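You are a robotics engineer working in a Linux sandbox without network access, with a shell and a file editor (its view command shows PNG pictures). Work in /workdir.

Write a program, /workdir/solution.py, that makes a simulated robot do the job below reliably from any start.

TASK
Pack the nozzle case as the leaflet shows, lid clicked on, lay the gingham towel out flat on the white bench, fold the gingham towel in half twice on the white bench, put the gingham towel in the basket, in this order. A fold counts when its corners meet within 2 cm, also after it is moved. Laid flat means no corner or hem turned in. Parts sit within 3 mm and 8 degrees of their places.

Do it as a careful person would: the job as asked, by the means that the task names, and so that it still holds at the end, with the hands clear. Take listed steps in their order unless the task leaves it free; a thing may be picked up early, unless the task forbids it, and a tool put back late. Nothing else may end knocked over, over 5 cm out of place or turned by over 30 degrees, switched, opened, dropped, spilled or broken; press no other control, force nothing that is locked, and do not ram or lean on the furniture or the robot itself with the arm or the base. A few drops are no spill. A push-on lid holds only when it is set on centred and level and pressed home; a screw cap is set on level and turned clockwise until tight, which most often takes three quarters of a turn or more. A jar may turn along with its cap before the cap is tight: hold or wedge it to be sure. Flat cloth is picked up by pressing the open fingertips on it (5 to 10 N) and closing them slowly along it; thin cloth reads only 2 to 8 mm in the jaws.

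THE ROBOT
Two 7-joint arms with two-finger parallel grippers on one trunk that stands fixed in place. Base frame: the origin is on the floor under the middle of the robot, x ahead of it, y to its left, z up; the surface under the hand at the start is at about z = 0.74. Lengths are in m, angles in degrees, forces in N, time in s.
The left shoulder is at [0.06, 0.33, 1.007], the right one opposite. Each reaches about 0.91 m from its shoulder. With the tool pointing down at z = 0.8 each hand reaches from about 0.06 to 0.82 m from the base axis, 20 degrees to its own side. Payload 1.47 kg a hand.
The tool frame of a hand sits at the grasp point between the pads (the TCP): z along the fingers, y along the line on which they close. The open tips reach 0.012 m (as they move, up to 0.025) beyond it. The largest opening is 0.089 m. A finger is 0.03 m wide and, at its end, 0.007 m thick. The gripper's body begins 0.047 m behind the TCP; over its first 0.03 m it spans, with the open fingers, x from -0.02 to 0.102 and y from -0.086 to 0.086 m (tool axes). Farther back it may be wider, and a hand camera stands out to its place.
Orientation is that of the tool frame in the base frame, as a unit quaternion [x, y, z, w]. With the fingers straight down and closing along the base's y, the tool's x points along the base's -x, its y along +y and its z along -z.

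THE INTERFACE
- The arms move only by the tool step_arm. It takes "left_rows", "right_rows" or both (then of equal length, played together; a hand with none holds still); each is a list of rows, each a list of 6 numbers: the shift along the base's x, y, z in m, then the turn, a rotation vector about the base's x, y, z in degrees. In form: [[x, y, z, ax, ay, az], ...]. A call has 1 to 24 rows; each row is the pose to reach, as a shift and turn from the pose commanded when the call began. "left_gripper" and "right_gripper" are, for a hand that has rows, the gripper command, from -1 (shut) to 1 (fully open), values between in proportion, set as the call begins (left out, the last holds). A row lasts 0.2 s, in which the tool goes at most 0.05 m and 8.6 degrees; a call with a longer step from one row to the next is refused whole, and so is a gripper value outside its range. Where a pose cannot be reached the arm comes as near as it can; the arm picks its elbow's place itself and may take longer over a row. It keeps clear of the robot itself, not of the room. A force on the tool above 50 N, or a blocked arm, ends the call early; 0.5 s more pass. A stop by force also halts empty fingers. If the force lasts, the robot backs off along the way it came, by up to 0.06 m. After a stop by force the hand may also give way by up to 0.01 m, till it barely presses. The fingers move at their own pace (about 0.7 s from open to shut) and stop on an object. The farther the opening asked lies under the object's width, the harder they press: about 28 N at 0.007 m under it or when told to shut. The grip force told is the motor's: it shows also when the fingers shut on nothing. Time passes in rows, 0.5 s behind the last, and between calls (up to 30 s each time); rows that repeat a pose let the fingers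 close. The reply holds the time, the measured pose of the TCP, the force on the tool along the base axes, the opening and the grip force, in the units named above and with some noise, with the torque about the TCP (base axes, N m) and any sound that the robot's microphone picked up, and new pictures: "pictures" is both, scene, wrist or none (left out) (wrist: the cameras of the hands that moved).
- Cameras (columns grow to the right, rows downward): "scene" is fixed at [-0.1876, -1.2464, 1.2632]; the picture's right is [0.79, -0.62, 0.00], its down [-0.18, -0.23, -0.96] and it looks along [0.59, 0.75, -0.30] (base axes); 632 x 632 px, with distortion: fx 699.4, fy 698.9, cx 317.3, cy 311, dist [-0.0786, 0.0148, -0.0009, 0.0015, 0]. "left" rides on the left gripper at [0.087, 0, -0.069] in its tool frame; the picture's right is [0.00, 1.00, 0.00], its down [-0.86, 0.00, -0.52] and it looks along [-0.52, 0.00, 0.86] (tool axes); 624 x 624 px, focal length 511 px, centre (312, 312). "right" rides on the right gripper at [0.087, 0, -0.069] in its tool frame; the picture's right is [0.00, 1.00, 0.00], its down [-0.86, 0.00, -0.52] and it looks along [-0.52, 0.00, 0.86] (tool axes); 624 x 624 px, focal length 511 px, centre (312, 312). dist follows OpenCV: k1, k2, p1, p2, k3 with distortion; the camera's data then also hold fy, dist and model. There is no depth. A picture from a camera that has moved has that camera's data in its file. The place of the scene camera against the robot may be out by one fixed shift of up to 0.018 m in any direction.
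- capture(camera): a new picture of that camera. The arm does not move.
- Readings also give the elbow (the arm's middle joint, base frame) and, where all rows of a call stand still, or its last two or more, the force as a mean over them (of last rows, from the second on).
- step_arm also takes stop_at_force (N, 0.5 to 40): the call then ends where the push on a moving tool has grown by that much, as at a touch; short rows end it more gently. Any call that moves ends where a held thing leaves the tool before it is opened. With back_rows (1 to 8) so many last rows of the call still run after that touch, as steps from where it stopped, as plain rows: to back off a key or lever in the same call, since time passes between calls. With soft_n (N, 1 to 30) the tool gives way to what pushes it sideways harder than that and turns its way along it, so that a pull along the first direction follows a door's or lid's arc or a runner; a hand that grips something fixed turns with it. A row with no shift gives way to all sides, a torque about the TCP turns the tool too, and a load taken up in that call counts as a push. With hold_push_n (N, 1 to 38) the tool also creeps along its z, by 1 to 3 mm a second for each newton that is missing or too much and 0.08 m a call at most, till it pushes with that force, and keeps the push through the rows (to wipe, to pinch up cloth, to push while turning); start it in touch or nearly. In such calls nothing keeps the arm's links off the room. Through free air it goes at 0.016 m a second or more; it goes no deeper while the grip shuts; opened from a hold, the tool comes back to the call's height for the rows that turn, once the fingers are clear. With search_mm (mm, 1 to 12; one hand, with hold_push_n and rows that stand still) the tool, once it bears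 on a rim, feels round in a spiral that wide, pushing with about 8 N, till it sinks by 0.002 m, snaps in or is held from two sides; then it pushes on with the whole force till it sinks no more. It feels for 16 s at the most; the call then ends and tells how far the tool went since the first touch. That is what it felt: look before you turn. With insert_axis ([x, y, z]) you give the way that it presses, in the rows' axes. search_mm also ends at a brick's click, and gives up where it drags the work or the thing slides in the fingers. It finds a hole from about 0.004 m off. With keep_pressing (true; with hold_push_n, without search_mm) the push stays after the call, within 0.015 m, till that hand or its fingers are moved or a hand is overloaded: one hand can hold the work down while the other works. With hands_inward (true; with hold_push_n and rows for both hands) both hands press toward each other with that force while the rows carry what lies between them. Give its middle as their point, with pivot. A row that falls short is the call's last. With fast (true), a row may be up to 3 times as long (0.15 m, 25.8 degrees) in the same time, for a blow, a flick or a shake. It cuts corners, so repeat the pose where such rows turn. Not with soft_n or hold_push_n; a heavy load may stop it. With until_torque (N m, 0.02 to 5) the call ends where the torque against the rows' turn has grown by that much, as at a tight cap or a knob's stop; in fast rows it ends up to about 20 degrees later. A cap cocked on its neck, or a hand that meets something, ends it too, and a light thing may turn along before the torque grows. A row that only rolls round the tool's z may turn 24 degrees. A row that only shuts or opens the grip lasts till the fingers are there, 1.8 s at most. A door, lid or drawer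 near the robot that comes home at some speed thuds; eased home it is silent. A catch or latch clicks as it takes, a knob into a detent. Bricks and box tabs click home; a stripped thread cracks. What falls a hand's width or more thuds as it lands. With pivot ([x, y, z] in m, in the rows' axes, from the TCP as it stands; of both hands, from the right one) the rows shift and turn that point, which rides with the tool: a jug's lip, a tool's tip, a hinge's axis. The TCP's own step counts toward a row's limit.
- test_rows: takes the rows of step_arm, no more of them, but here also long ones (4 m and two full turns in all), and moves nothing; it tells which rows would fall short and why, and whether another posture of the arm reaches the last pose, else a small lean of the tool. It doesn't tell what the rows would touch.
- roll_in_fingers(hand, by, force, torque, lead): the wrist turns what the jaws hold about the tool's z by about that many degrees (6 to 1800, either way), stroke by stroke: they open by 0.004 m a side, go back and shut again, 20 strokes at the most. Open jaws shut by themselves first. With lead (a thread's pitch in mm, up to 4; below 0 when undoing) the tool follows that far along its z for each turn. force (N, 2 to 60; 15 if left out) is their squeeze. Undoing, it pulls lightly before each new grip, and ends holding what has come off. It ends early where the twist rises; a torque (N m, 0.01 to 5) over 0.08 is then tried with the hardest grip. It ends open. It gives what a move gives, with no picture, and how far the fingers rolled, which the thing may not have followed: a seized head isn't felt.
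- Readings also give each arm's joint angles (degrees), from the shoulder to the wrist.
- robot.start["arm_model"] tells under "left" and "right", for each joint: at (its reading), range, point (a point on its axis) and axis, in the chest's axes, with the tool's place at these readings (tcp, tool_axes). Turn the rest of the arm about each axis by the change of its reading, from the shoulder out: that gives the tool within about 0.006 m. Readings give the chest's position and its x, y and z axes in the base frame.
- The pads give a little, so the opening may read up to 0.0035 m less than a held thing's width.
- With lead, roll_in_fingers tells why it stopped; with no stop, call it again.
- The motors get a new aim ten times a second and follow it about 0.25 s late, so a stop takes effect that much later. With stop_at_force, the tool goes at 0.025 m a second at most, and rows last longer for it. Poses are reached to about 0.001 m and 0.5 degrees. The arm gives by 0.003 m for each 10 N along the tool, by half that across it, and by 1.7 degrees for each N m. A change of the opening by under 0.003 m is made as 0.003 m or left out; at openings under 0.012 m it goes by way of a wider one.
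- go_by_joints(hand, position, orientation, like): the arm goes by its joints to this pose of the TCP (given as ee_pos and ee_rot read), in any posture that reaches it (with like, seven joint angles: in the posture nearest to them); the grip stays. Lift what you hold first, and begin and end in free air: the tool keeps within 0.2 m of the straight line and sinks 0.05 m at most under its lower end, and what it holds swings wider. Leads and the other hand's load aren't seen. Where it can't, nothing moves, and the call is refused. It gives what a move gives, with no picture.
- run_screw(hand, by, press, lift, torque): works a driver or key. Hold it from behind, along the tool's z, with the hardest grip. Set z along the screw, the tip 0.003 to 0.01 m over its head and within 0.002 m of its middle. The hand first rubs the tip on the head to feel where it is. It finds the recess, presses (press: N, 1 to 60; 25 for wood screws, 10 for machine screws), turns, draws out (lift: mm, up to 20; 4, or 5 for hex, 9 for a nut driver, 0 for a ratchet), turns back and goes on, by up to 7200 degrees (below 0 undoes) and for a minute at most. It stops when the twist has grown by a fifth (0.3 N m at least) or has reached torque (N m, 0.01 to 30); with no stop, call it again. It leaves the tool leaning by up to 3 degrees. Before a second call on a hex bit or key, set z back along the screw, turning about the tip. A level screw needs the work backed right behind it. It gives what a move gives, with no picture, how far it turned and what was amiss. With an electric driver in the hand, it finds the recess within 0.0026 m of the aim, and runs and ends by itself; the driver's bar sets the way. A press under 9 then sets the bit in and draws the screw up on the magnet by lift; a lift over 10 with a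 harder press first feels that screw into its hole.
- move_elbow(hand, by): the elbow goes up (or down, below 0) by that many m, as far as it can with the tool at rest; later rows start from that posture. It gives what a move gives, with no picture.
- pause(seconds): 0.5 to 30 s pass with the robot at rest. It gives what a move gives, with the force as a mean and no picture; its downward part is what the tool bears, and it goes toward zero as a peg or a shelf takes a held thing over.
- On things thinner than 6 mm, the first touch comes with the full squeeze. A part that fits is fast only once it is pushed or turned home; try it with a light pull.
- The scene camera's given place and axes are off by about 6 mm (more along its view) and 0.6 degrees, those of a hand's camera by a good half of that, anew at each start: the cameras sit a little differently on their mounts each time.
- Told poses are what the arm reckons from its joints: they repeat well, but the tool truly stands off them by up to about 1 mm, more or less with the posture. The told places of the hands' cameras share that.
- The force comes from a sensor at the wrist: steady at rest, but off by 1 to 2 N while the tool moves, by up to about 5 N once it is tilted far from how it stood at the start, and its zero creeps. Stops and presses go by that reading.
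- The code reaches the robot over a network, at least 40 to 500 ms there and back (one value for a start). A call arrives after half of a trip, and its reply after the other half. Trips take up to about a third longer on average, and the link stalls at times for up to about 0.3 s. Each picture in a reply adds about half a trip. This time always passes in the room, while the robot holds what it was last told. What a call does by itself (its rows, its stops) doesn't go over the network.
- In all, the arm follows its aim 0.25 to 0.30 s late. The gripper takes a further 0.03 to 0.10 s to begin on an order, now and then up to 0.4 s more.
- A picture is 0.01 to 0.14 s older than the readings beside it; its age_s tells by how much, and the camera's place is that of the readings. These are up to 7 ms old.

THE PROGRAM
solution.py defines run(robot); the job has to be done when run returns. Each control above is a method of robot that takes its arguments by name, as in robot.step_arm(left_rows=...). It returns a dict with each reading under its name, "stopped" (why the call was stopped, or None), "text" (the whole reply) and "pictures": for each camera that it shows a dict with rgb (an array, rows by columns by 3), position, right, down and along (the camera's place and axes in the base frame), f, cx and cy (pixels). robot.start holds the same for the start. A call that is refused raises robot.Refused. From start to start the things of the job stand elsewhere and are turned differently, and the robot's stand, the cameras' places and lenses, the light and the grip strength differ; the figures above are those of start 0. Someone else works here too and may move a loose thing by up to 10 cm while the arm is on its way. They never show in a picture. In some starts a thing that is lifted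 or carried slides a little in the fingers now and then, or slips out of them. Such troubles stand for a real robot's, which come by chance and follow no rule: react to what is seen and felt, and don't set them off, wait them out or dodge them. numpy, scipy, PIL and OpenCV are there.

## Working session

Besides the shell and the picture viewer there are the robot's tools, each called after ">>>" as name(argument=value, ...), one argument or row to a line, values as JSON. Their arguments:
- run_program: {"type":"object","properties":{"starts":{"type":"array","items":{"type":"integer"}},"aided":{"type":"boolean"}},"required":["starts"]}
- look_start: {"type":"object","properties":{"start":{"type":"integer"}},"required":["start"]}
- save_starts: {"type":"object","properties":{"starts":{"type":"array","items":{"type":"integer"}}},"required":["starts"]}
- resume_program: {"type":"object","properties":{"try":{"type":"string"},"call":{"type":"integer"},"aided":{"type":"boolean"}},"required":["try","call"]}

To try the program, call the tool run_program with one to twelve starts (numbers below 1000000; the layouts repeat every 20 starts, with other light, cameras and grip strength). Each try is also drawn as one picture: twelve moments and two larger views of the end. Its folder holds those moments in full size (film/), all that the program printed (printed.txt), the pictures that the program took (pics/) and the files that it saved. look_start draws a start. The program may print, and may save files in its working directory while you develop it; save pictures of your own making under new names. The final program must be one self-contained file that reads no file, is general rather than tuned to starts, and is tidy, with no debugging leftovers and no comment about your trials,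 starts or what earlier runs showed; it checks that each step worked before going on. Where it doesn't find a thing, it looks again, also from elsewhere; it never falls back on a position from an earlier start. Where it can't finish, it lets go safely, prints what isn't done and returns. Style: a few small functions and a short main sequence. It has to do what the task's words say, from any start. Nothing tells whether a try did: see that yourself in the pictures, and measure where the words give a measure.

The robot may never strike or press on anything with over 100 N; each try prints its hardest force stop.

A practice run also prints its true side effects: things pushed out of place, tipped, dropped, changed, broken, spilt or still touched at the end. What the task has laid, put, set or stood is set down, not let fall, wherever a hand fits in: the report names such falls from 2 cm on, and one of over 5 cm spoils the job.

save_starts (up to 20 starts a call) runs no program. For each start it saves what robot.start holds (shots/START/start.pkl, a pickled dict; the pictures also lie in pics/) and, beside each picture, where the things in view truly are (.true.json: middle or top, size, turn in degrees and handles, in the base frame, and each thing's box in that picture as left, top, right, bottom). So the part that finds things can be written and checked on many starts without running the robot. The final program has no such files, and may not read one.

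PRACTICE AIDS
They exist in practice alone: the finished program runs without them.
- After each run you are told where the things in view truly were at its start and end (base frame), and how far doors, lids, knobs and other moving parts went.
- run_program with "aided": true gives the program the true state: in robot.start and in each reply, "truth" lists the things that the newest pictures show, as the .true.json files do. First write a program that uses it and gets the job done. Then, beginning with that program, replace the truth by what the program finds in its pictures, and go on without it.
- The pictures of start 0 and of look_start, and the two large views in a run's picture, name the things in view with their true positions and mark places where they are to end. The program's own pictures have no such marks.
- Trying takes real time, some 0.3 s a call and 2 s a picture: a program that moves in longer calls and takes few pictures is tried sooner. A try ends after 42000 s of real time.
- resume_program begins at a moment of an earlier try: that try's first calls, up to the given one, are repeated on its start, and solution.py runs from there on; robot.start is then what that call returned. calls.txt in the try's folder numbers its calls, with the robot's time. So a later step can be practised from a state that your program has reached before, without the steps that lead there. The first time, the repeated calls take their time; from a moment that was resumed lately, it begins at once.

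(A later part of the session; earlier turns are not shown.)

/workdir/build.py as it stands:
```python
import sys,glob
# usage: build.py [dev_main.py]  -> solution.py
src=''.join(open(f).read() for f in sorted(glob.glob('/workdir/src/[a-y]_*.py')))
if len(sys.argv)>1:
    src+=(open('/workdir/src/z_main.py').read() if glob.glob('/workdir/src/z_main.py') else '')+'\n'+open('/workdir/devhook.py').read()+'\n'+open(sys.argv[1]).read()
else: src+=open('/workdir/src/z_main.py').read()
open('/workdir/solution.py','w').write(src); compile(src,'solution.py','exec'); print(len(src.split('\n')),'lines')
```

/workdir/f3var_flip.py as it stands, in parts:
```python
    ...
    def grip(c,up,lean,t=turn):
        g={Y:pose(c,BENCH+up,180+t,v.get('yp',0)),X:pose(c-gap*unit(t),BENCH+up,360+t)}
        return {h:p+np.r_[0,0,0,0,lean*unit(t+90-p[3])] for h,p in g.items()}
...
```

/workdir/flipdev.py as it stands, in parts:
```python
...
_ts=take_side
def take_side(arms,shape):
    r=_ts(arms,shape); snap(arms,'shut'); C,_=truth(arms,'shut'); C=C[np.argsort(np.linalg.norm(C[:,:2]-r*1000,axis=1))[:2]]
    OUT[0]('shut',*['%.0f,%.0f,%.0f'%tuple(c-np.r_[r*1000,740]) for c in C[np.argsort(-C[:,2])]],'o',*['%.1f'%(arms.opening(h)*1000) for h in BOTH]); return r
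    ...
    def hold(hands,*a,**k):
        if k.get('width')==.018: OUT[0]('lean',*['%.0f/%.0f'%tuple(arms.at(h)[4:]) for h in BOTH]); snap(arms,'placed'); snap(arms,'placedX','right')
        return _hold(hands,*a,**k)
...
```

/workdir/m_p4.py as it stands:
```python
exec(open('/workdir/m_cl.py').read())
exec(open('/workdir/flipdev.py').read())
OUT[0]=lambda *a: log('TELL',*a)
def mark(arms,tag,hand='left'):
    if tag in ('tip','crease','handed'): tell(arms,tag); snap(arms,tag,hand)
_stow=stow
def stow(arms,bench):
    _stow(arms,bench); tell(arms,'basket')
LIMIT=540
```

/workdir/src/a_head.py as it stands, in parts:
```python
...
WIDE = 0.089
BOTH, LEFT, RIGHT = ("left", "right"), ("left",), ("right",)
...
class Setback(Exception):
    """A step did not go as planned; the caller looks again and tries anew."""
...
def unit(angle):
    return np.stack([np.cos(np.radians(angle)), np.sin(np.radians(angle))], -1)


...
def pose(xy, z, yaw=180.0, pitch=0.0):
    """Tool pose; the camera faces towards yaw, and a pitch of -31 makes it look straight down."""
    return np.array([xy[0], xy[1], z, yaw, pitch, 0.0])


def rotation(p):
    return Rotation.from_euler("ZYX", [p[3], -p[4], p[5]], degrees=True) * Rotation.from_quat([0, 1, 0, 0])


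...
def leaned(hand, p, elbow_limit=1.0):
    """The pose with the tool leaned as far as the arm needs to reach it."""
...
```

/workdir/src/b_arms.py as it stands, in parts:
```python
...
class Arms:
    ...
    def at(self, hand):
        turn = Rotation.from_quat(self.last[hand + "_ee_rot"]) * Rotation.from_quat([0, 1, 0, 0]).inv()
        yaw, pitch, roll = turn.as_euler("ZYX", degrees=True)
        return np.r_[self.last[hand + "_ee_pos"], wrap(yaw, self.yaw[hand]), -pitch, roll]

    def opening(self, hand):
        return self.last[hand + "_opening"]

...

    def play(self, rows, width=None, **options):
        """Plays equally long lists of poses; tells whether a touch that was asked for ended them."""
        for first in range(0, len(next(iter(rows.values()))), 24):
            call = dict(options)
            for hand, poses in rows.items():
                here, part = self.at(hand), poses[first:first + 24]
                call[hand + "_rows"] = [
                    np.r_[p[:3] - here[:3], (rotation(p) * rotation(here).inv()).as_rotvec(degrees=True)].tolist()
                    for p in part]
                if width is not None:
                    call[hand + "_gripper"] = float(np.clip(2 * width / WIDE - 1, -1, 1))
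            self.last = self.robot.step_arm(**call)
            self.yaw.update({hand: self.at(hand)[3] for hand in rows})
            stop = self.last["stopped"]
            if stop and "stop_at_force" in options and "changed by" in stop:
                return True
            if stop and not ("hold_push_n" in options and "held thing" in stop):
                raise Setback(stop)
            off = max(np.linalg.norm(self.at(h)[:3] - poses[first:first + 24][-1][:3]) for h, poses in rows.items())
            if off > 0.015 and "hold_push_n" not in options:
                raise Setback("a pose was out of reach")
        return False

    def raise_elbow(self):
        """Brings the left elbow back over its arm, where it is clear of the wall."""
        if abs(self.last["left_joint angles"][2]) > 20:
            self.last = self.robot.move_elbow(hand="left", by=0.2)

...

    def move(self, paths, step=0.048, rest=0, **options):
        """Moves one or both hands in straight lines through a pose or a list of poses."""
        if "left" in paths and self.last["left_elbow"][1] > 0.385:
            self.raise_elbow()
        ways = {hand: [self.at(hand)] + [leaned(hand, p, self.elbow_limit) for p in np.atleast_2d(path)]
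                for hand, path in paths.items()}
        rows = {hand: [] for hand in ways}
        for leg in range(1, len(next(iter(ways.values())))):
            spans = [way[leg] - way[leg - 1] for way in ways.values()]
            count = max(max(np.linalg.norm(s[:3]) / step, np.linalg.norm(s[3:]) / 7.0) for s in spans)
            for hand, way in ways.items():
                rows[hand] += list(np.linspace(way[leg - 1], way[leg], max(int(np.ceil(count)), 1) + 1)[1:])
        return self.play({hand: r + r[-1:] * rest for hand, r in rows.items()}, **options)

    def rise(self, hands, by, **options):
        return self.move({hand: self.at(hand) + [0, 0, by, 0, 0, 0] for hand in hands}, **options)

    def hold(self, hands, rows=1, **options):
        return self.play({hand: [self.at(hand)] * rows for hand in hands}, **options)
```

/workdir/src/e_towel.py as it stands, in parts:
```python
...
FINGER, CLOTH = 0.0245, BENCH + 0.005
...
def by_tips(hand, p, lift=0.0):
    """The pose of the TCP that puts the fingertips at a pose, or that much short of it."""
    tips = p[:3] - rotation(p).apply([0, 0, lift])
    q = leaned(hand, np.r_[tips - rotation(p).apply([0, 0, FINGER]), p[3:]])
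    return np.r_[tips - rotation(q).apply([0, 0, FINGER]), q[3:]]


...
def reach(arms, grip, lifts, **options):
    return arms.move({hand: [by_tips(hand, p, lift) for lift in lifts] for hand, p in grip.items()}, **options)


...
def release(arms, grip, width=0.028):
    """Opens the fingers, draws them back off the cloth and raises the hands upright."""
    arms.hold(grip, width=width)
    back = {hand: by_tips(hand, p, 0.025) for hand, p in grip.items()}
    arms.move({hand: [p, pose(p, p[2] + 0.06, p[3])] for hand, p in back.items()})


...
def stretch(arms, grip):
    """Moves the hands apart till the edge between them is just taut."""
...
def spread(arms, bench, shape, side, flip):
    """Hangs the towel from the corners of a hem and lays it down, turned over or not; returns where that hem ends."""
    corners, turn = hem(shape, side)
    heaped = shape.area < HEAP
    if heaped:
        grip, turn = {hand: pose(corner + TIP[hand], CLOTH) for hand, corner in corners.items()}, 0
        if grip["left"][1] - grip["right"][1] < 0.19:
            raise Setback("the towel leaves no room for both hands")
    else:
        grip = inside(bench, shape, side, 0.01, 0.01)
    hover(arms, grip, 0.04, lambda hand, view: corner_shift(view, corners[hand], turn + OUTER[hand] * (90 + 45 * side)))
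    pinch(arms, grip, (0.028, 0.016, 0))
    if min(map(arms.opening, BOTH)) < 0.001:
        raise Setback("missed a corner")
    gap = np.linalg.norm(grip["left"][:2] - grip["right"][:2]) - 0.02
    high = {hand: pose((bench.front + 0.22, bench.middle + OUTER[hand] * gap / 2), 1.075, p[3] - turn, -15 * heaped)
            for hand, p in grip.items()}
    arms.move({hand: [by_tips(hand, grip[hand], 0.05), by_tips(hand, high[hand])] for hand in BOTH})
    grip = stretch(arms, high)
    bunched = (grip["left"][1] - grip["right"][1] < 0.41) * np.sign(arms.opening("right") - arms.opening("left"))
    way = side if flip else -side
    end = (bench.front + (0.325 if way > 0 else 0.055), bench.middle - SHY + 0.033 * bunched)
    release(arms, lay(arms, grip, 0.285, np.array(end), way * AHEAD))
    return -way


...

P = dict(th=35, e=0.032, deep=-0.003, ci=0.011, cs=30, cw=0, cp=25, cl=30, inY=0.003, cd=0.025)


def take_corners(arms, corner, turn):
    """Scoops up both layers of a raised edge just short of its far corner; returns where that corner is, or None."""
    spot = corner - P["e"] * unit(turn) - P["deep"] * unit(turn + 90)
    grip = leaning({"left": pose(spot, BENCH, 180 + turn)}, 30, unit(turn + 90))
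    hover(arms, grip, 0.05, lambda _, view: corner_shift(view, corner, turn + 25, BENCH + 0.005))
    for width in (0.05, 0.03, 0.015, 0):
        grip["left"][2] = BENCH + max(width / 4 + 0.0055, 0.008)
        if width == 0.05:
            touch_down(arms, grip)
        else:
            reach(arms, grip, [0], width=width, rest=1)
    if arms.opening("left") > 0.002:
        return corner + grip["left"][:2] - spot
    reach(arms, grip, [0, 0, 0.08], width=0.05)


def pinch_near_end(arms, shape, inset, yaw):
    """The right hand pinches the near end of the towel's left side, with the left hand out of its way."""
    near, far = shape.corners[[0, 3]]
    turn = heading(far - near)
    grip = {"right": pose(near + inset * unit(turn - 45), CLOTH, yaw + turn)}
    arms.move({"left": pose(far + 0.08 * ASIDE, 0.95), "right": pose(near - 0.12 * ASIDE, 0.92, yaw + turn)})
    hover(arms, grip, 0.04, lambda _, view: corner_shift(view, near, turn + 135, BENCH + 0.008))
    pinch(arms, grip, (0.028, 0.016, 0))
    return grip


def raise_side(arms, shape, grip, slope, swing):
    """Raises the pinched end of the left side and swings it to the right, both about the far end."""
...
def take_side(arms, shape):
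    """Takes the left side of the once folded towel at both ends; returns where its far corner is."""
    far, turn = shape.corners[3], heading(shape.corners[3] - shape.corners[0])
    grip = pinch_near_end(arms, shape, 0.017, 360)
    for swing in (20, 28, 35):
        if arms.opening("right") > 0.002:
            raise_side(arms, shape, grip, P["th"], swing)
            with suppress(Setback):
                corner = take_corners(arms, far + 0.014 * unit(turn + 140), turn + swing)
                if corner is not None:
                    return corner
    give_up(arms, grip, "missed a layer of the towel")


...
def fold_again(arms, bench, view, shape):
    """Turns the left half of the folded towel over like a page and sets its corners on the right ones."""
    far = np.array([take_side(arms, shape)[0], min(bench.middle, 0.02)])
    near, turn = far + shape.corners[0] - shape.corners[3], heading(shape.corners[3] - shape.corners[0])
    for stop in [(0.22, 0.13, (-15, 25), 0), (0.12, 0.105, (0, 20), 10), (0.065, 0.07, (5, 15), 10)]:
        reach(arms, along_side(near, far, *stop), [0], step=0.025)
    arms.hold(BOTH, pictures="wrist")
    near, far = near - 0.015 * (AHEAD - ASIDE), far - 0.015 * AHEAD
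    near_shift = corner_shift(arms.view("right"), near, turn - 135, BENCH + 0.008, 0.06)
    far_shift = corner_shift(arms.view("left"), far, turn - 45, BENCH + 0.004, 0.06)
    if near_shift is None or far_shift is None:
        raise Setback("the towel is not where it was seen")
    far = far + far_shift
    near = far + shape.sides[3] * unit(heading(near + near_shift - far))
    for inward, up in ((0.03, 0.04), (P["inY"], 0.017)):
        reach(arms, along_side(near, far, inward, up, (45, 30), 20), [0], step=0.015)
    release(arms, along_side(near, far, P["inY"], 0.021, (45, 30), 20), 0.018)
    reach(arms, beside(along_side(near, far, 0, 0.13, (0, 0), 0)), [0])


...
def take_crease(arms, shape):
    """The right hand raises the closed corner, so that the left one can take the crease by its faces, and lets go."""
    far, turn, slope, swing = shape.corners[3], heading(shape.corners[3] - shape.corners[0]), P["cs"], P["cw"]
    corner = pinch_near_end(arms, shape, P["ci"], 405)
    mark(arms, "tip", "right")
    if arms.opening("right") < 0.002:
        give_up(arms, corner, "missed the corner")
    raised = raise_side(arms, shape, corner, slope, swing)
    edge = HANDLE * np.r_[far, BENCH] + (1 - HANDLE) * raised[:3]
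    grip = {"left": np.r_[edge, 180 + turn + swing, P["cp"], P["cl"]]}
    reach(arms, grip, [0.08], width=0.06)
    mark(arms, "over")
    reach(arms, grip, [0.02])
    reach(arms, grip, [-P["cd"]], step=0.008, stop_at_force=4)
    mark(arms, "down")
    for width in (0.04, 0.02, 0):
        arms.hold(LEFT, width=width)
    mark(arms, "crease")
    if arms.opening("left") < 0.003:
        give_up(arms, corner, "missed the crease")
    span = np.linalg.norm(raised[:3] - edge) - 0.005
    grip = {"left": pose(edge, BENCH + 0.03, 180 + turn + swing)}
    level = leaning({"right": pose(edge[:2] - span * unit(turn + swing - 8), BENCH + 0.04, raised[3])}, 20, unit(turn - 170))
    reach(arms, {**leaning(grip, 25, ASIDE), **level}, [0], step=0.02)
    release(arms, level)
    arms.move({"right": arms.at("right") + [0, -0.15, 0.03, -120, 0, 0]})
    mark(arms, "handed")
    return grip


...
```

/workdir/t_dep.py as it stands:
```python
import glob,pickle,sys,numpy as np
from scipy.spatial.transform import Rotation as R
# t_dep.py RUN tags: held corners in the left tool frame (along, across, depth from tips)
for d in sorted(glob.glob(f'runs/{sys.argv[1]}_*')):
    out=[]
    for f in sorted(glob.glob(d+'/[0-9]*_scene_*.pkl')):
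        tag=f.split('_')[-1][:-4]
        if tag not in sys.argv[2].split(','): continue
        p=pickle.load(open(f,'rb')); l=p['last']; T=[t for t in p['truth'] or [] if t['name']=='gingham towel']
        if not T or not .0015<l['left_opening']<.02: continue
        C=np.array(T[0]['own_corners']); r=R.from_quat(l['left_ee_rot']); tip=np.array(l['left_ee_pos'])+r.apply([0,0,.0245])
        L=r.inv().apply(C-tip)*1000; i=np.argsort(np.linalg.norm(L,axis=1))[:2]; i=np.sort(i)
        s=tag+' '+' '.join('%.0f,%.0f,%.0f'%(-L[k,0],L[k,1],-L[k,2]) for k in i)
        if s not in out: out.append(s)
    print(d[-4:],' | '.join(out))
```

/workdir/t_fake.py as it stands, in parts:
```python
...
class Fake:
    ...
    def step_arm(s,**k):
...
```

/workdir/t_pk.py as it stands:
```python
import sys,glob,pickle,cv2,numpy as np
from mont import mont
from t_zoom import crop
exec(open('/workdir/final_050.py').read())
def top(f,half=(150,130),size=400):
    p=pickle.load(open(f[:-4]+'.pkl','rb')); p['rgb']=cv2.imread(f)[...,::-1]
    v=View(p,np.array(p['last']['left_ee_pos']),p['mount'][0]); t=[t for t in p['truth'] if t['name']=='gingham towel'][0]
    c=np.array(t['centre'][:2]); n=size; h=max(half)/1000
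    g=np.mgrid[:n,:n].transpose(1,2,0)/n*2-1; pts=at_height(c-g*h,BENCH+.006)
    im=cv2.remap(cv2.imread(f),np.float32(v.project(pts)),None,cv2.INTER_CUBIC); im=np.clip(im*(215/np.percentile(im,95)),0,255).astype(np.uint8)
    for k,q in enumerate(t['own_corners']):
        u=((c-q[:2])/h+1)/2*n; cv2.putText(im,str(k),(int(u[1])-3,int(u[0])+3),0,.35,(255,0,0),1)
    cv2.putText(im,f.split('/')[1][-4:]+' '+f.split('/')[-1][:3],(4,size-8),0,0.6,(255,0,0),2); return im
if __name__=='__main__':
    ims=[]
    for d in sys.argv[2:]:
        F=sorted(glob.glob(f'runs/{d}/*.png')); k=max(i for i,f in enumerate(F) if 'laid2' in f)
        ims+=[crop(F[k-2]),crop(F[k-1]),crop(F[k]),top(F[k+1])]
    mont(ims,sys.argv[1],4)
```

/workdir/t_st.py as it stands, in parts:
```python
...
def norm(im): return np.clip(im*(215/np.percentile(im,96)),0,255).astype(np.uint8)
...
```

```bash
cd /workdir && grep -A22 -m1 "STATE wiped" runs/087_start1507/log.txt | grep -v -E "TRUE|LOOK" | cut -c1-215; echo; grep -B3 -m1 "MISS spread" runs/087_start1513/log.txt | cut -c1-260; grep -m2 "free_bench" runs/087_start15{07,13}/log.txt | cut -c1-160; python3 - <<'E'
import cv2,glob,numpy as np
from t_st import norm
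ims=[norm(cv2.imread(f)) for f in sorted(glob.glob('runs/087_start1507/00[3-6]_left*.png'))]
cv2.imwrite('v/a.png',np.hstack([cv2.resize(i,(330,330),interpolation=cv2.INTER_AREA) for i in ims]))
E
```

```text
STATE wiped [466, 311, 386, 314] [2, 2, 12, 2] 0.883
    103.5 l[0.3373, 0.3037, 0.8489]y83 F[0.6, -0.1, -0.4] o40.3 e[-0.02, 0.46, 1.27] r[0.2833, -0.1146, 0.8494]y263 F[-0.2, -0.3, -0.3] o40.3 e[-0.0, -0.34, 1.3] w0.040  
  > corner_shift ( [0.3286 0.3156] 127.7224) = [0.0012 0.0014]
  > corner_shift ( [ 0.2696 -0.1464] -142.2776) = [-0.0018  0.0008]
    107.7 l[0.3385, 0.3062, 0.8175]y83 F[0.1, 0.0, -0.3] o40.3 e[0.0, 0.34, 1.3] r[0.2813, -0.1138, 0.8164]y263 F[-0.1, -0.5, -0.4] o40.3 e[0.03, -0.33, 1.3]   
    110.8 l[0.3381, 0.3064, 0.771]y82 F[-0.2, -0.1, -0.3] o40.3 e[0.06, 0.33, 1.31] r[0.2816, -0.1151, 0.7719]y263 F[-0.8, -0.6, 2.8] o40.3 e[0.07, -0.3, 1.3]  {'stop_at_force': 4} STOP stopped in row 10 (right hand
  > touch_down ( {l:[ 0.3385  0.3058  0.745  82.7224  0.      0.    ] r:[  0.2819  -0.1146   0.745  262.7224   0.       0.    ]}) = True
    112.3 l[0.3393, 0.3061, 0.7651]y82 F[0.0, 0.8, 4.3] o40.3 e[0.07, 0.33, 1.3] r[0.2831, -0.1147, 0.7714]y263 F[-0.4, -2.3, 5.1] o40.7 e[0.08, -0.3, 1.3]  {'hold_push_n': 6} 
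    113.5 l[0.3407, 0.3056, 0.7661]y83 F[0.3, -0.9, 7.1] o28.1 e[0.07, 0.33, 1.3] r[0.2843, -0.1138, 0.7728]y263 F[0.5, -0.1, 6.9] o28.5 e[0.07, -0.3, 1.3] w0.028 {'hold_push_n': 6} 
    115.0 l[0.3407, 0.3054, 0.7664]y83 F[1.3, 0.1, 5.7] o16.0 e[0.07, 0.33, 1.3] r[0.2845, -0.1137, 0.773]y263 F[2.1, -1.0, 5.4] o14.4 e[0.07, -0.3, 1.3] w0.016 {'hold_push_n': 6} 
    121.0 l[0.3409, 0.3059, 0.766]y82 F[1.6, -1.0, 5.8] o2.3 e[0.07, 0.33, 1.3] r[0.284, -0.1142, 0.7725]y263 F[0.9, 0.0, 6.1] o1.9 e[0.07, -0.3, 1.3] w0.000 {'hold_push_n': 6} 
    124.0 l[0.465, 0.3198, 1.0964]y90 F[0.0, -0.1, -0.2] o2.3 e[0.04, 0.34, 1.3] r[0.4661, -0.0864, 1.0958]y270 F[-0.6, -0.2, -0.3] o1.9 e[0.1, -0.31, 1.3]   
    125.4 l[0.4647, 0.3197, 1.0961]y90 F[0.0, 0.0, -0.3] o2.3 e[0.04, 0.34, 1.3] r[0.4656, -0.086, 1.0957]y270 F[-0.5, -0.2, -0.4] o1.9 e[0.1, -0.31, 1.3]   
    127.5 l[0.4662, 0.3417, 1.0981]y90 F[0.3, 0.1, -0.6] o2.3 e[0.04, 0.34, 1.3] r[0.4671, -0.1078, 1.0981]y270 F[-0.3, -0.3, -0.2] o0.4 e[0.09, -0.31, 1.3]  {'stop_at_force': 3} STOP stopped in row 4 (right hand): 
    129.0 l[0.4662, 0.3415, 1.0983]y90 F[0.3, 0.0, -0.5] o2.3 e[0.04, 0.34, 1.3] r[0.4668, -0.1073, 1.0982]y270 F[-0.3, -0.3, 0.0] o0.4 e[0.09, -0.31, 1.3]   
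GAP 450
    131.2 l[0.6579, 0.3314, 1.0789]y90 F[0.0, -0.2, -0.6] o2.3 e[0.24, 0.32, 1.24] r[0.656, -0.1185, 1.0798]y270 F[-0.3, -0.1, 0.0] o0.4 e[0.25, -0.27, 1.22]   
    134.9 l[0.3026, 0.3321, 0.7721]y90 F[0.1, -0.5, -0.6] o2.3 e[0.02, 0.34, 1.3] r[0.3031, -0.1169, 0.7725]y270 F[1.1, -0.2, 1.9] o0.0 e[0.09, -0.3, 1.3]   
    136.1 l[0.3027, 0.3321, 0.772]y90 F[0.0, -0.1, -0.4] o27.7 e[0.02, 0.34, 1.3] r[0.303, -0.1169, 0.773]y270 F[0.6, -0.1, 4.1] o27.7 e[0.09, -0.3, 1.3] w0.028  
    137.5 l[0.3018, 0.3323, 0.8561]y90 F[0.4, -0.4, -0.5] o27.7 e[-0.09, 0.35, 1.26] r[0.3018, -0.1183, 0.8551]y270 F[-0.3, -0.2, -0.2] o28.1 e[0.01, -0.34, 1.3]   
    141.2 l[0.3429, 0.1173, 1.1988]y180 F[-0.1, -0.1, 0.0] o88.9 e[-0.13, 0.26, 1.23] r[0.4002, -0.3425, 0.92]y180 F[-0.1, 0.1, -0.2] o88.9 e[0.0, -0.32, 1.3] w0.089  

    95.1 l[0.4402, 0.136, 0.9497]y180 F[0.0, -0.5, 0.2] o88.7 e[0.09, 0.34, 1.3]   
STATE wiped [466, 295, 418, 312] [5, 8, 1, 6] 0.905
    100.5 l[0.2751, 0.2063, 0.8529]y98 F[-0.6, 0.0, 0.0] o40.1 e[0.0, 0.48, 1.26] r[0.3092, -0.2452, 0.8513]y271 F[0.1, 0.7, 0.4] o40.1 e[-0.05, -0.36, 1.28] w0.040  STOP stopped in row 14 (left hand): the arm was blocked (forearm on something outside); the co
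MISS spread stopped in row 14 (left hand): the arm was blocked (forearm on something outside); the commanded pose is now the measured one
runs/087_start1507/log.txt:  > free_bench () = (0.2472 0.0801 0.2145)
runs/087_start1507/log.txt:  > free_bench () = (0.2464 0.1161 0.2500)
runs/087_start1513/log.txt:  > free_bench () = (0.1959 0.0493 0.1985)
runs/087_start1513/log.txt:  > free_bench () = (0.1952 -0.0134 0.2620)
```

View /workdir/v/a.png

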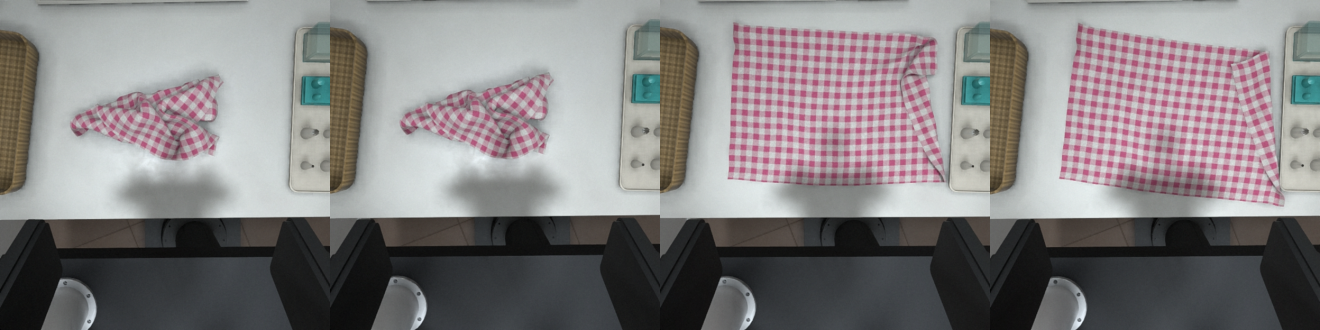

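```bash
cd /workdir && cp -r src src_bak_087 && python3 - <<'E'
import re
def sub(f,a,b):
    s=open(f).read(); assert s.count(a)==1,(f,a,s.count(a)); open(f,'w').write(s.replace(a,b))
f='src/b_arms.py'
s=open(f).read(); i=s.index('    def play('); j=s.index('    def raise_elbow')
s=s[:i]+'''    def play(self, rows, width=None, **options):
        """Plays equally long lists of poses; tells whether a touch that was asked for ended them."""
        call = dict(options)
        for hand, poses in rows.items():
            here = self.at(hand)
            call[hand + "_rows"] = [
                np.r_[p[:3] - here[:3], (rotation(p) * rotation(here).inv()).as_rotvec(degrees=True)].tolist()
                for p in poses]
            if width is not None:
                call[hand + "_gripper"] = float(np.clip(2 * width / WIDE - 1, -1, 1))
        self.last = self.robot.step_arm(**call)
        self.yaw.update({hand: self.at(hand)[3] for hand in rows})
        stop = self.last["stopped"]
        if stop and "stop_at_force" in options and "changed by" in stop:
            return True
        if stop and not ("hold_push_n" in options and "held thing" in stop):
            raise Setback(stop)
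        off = max(np.linalg.norm(self.at(hand)[:3] - poses[-1][:3]) for hand, poses in rows.items())
        if off > 0.015 and "hold_push_n" not in options:
            raise Setback("a pose was out of reach")
        return False

'''+s[j:]
i=s.index('    def move('); j=s.index('    def rise')
s=s[:i]+'''    def move(self, paths, step=0.048, rest=0, **options):
        """Moves one or both hands in straight lines through a pose or a list of poses, minding the left elbow."""
        ways = {hand: [self.at(hand)] + [leaned(hand, p, self.elbow_limit) for p in np.atleast_2d(path)]
                for hand, path in paths.items()}
        rows = {hand: [] for hand in ways}
        for leg in range(1, len(next(iter(ways.values())))):
            spans = [way[leg] - way[leg - 1] for way in ways.values()]
            count = max(max(np.linalg.norm(s[:3]) / step, np.linalg.norm(s[3:]) / 7.0) for s in spans)
            for hand, way in ways.items():
                rows[hand] += list(np.linspace(way[leg - 1], way[leg], max(int(np.ceil(count)), 1) + 1)[1:])
        rows = {hand: poses + poses[-1:] * rest for hand, poses in rows.items()}
        near_wall = "left" in rows and self.elbow_limit < 0.5 and self.opening("left") > 0.03 and step > 0.04
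        part = 5 if near_wall else 24
        for first in range(0, len(next(iter(rows.values()))), part):
            if "left" in rows and self.last["left_elbow"][1] > 0.385:
                self.raise_elbow()
            if self.play({hand: poses[first:first + part] for hand, poses in rows.items()}, **options):
                return True
        return False

'''+s[j:]
open(f,'w').write(s)
f='src/e_towel.py'
sub(f,'''    grip = stretch(arms, high)
''','''    grip = stretch(arms, high)
    if min(map(arms.opening, BOTH)) < 0.0008:
        raise Setback("a corner slipped out")
''')
sub(f,'deep=-0.003,','deep=0.002,'); sub(f,'inY=0.003','inY=0.012')
sub(f,'''def take_corners(arms, corner, turn):
    """Scoops up both layers of a raised edge just short of its far corner; returns where that corner is, or None."""
    spot = corner - P["e"] * unit(turn) - P["deep"] * unit(turn + 90)''','''def take_corners(arms, corner, turn, depth):
    """Scoops up both layers of a raised edge just short of its far corner; returns where that corner is."""
    spot = corner - P["e"] * unit(turn) - depth * unit(turn + 90)''')
sub(f,'''    if arms.opening("left") > 0.002:
        return corner + grip["left"][:2] - spot
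    reach(arms, grip, [0, 0, 0.08], width=0.05)
''','''    return corner + grip["left"][:2] - spot
''')
sub(f,'def pinch_near_end(arms, shape, inset, yaw):','def pinch_near_end(arms, shape, along, across, yaw):')
sub(f,'pose(near + inset * unit(turn - 45), CLOTH, yaw + turn)','pose(near + along * unit(turn) + across * unit(turn - 90), CLOTH, yaw + turn)')
sub(f,'''    grip = pinch_near_end(arms, shape, 0.017, 360)
    for swing in (20, 28, 35):
        if arms.opening("right") > 0.002:
            raise_side(arms, shape, grip, P["th"], swing)
            with suppress(Setback):
                corner = take_corners(arms, far + 0.014 * unit(turn + 140), turn + swing)
                if corner is not None:
                    return corner
''','''    grip, corner = pinch_near_end(arms, shape, 0.008, 0.013, 360), far + 0.014 * unit(turn + 140)
    if arms.opening("right") > 0.003:
        raise_side(arms, shape, grip, P["th"], 20)
        with suppress(Setback):
            for depth in (P["deep"], P["deep"] + 0.004):
                corner = take_corners(arms, corner, turn + 20, depth)
                if arms.opening("left") > 0.002:
                    return corner
                arms.hold(LEFT, width=0.04)
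''')
sub(f,'far = np.array([take_side(arms, shape)[0], min(bench.middle, 0.02)])','far = np.array([max(take_side(arms, shape)[0], 0.52), min(bench.middle, 0.02)])')
sub(f,'pinch_near_end(arms, shape, P["ci"], 405)','pinch_near_end(arms, shape, 0.008, 0.008, 405)')
sub(f,'''    release(arms, level)
    arms.move({"right": arms.at("right") + [0, -0.15, 0.03, -120, 0, 0]})
''','''    arms.hold(RIGHT, width=0.028)
    back = by_tips("right", level["right"], 0.03)
    arms.move({"right": [back, back + [0, -0.08, 0.02, 0, 0, 0], pose(back[:2] + [0.03, -0.2], 0.88, 270)]})
''')
sub('flipdev.py',"def take_side(arms,shape):","def take_side(arms,shape):")
E
python3 build.py m_p4.py
```

```text
1235 lines
```

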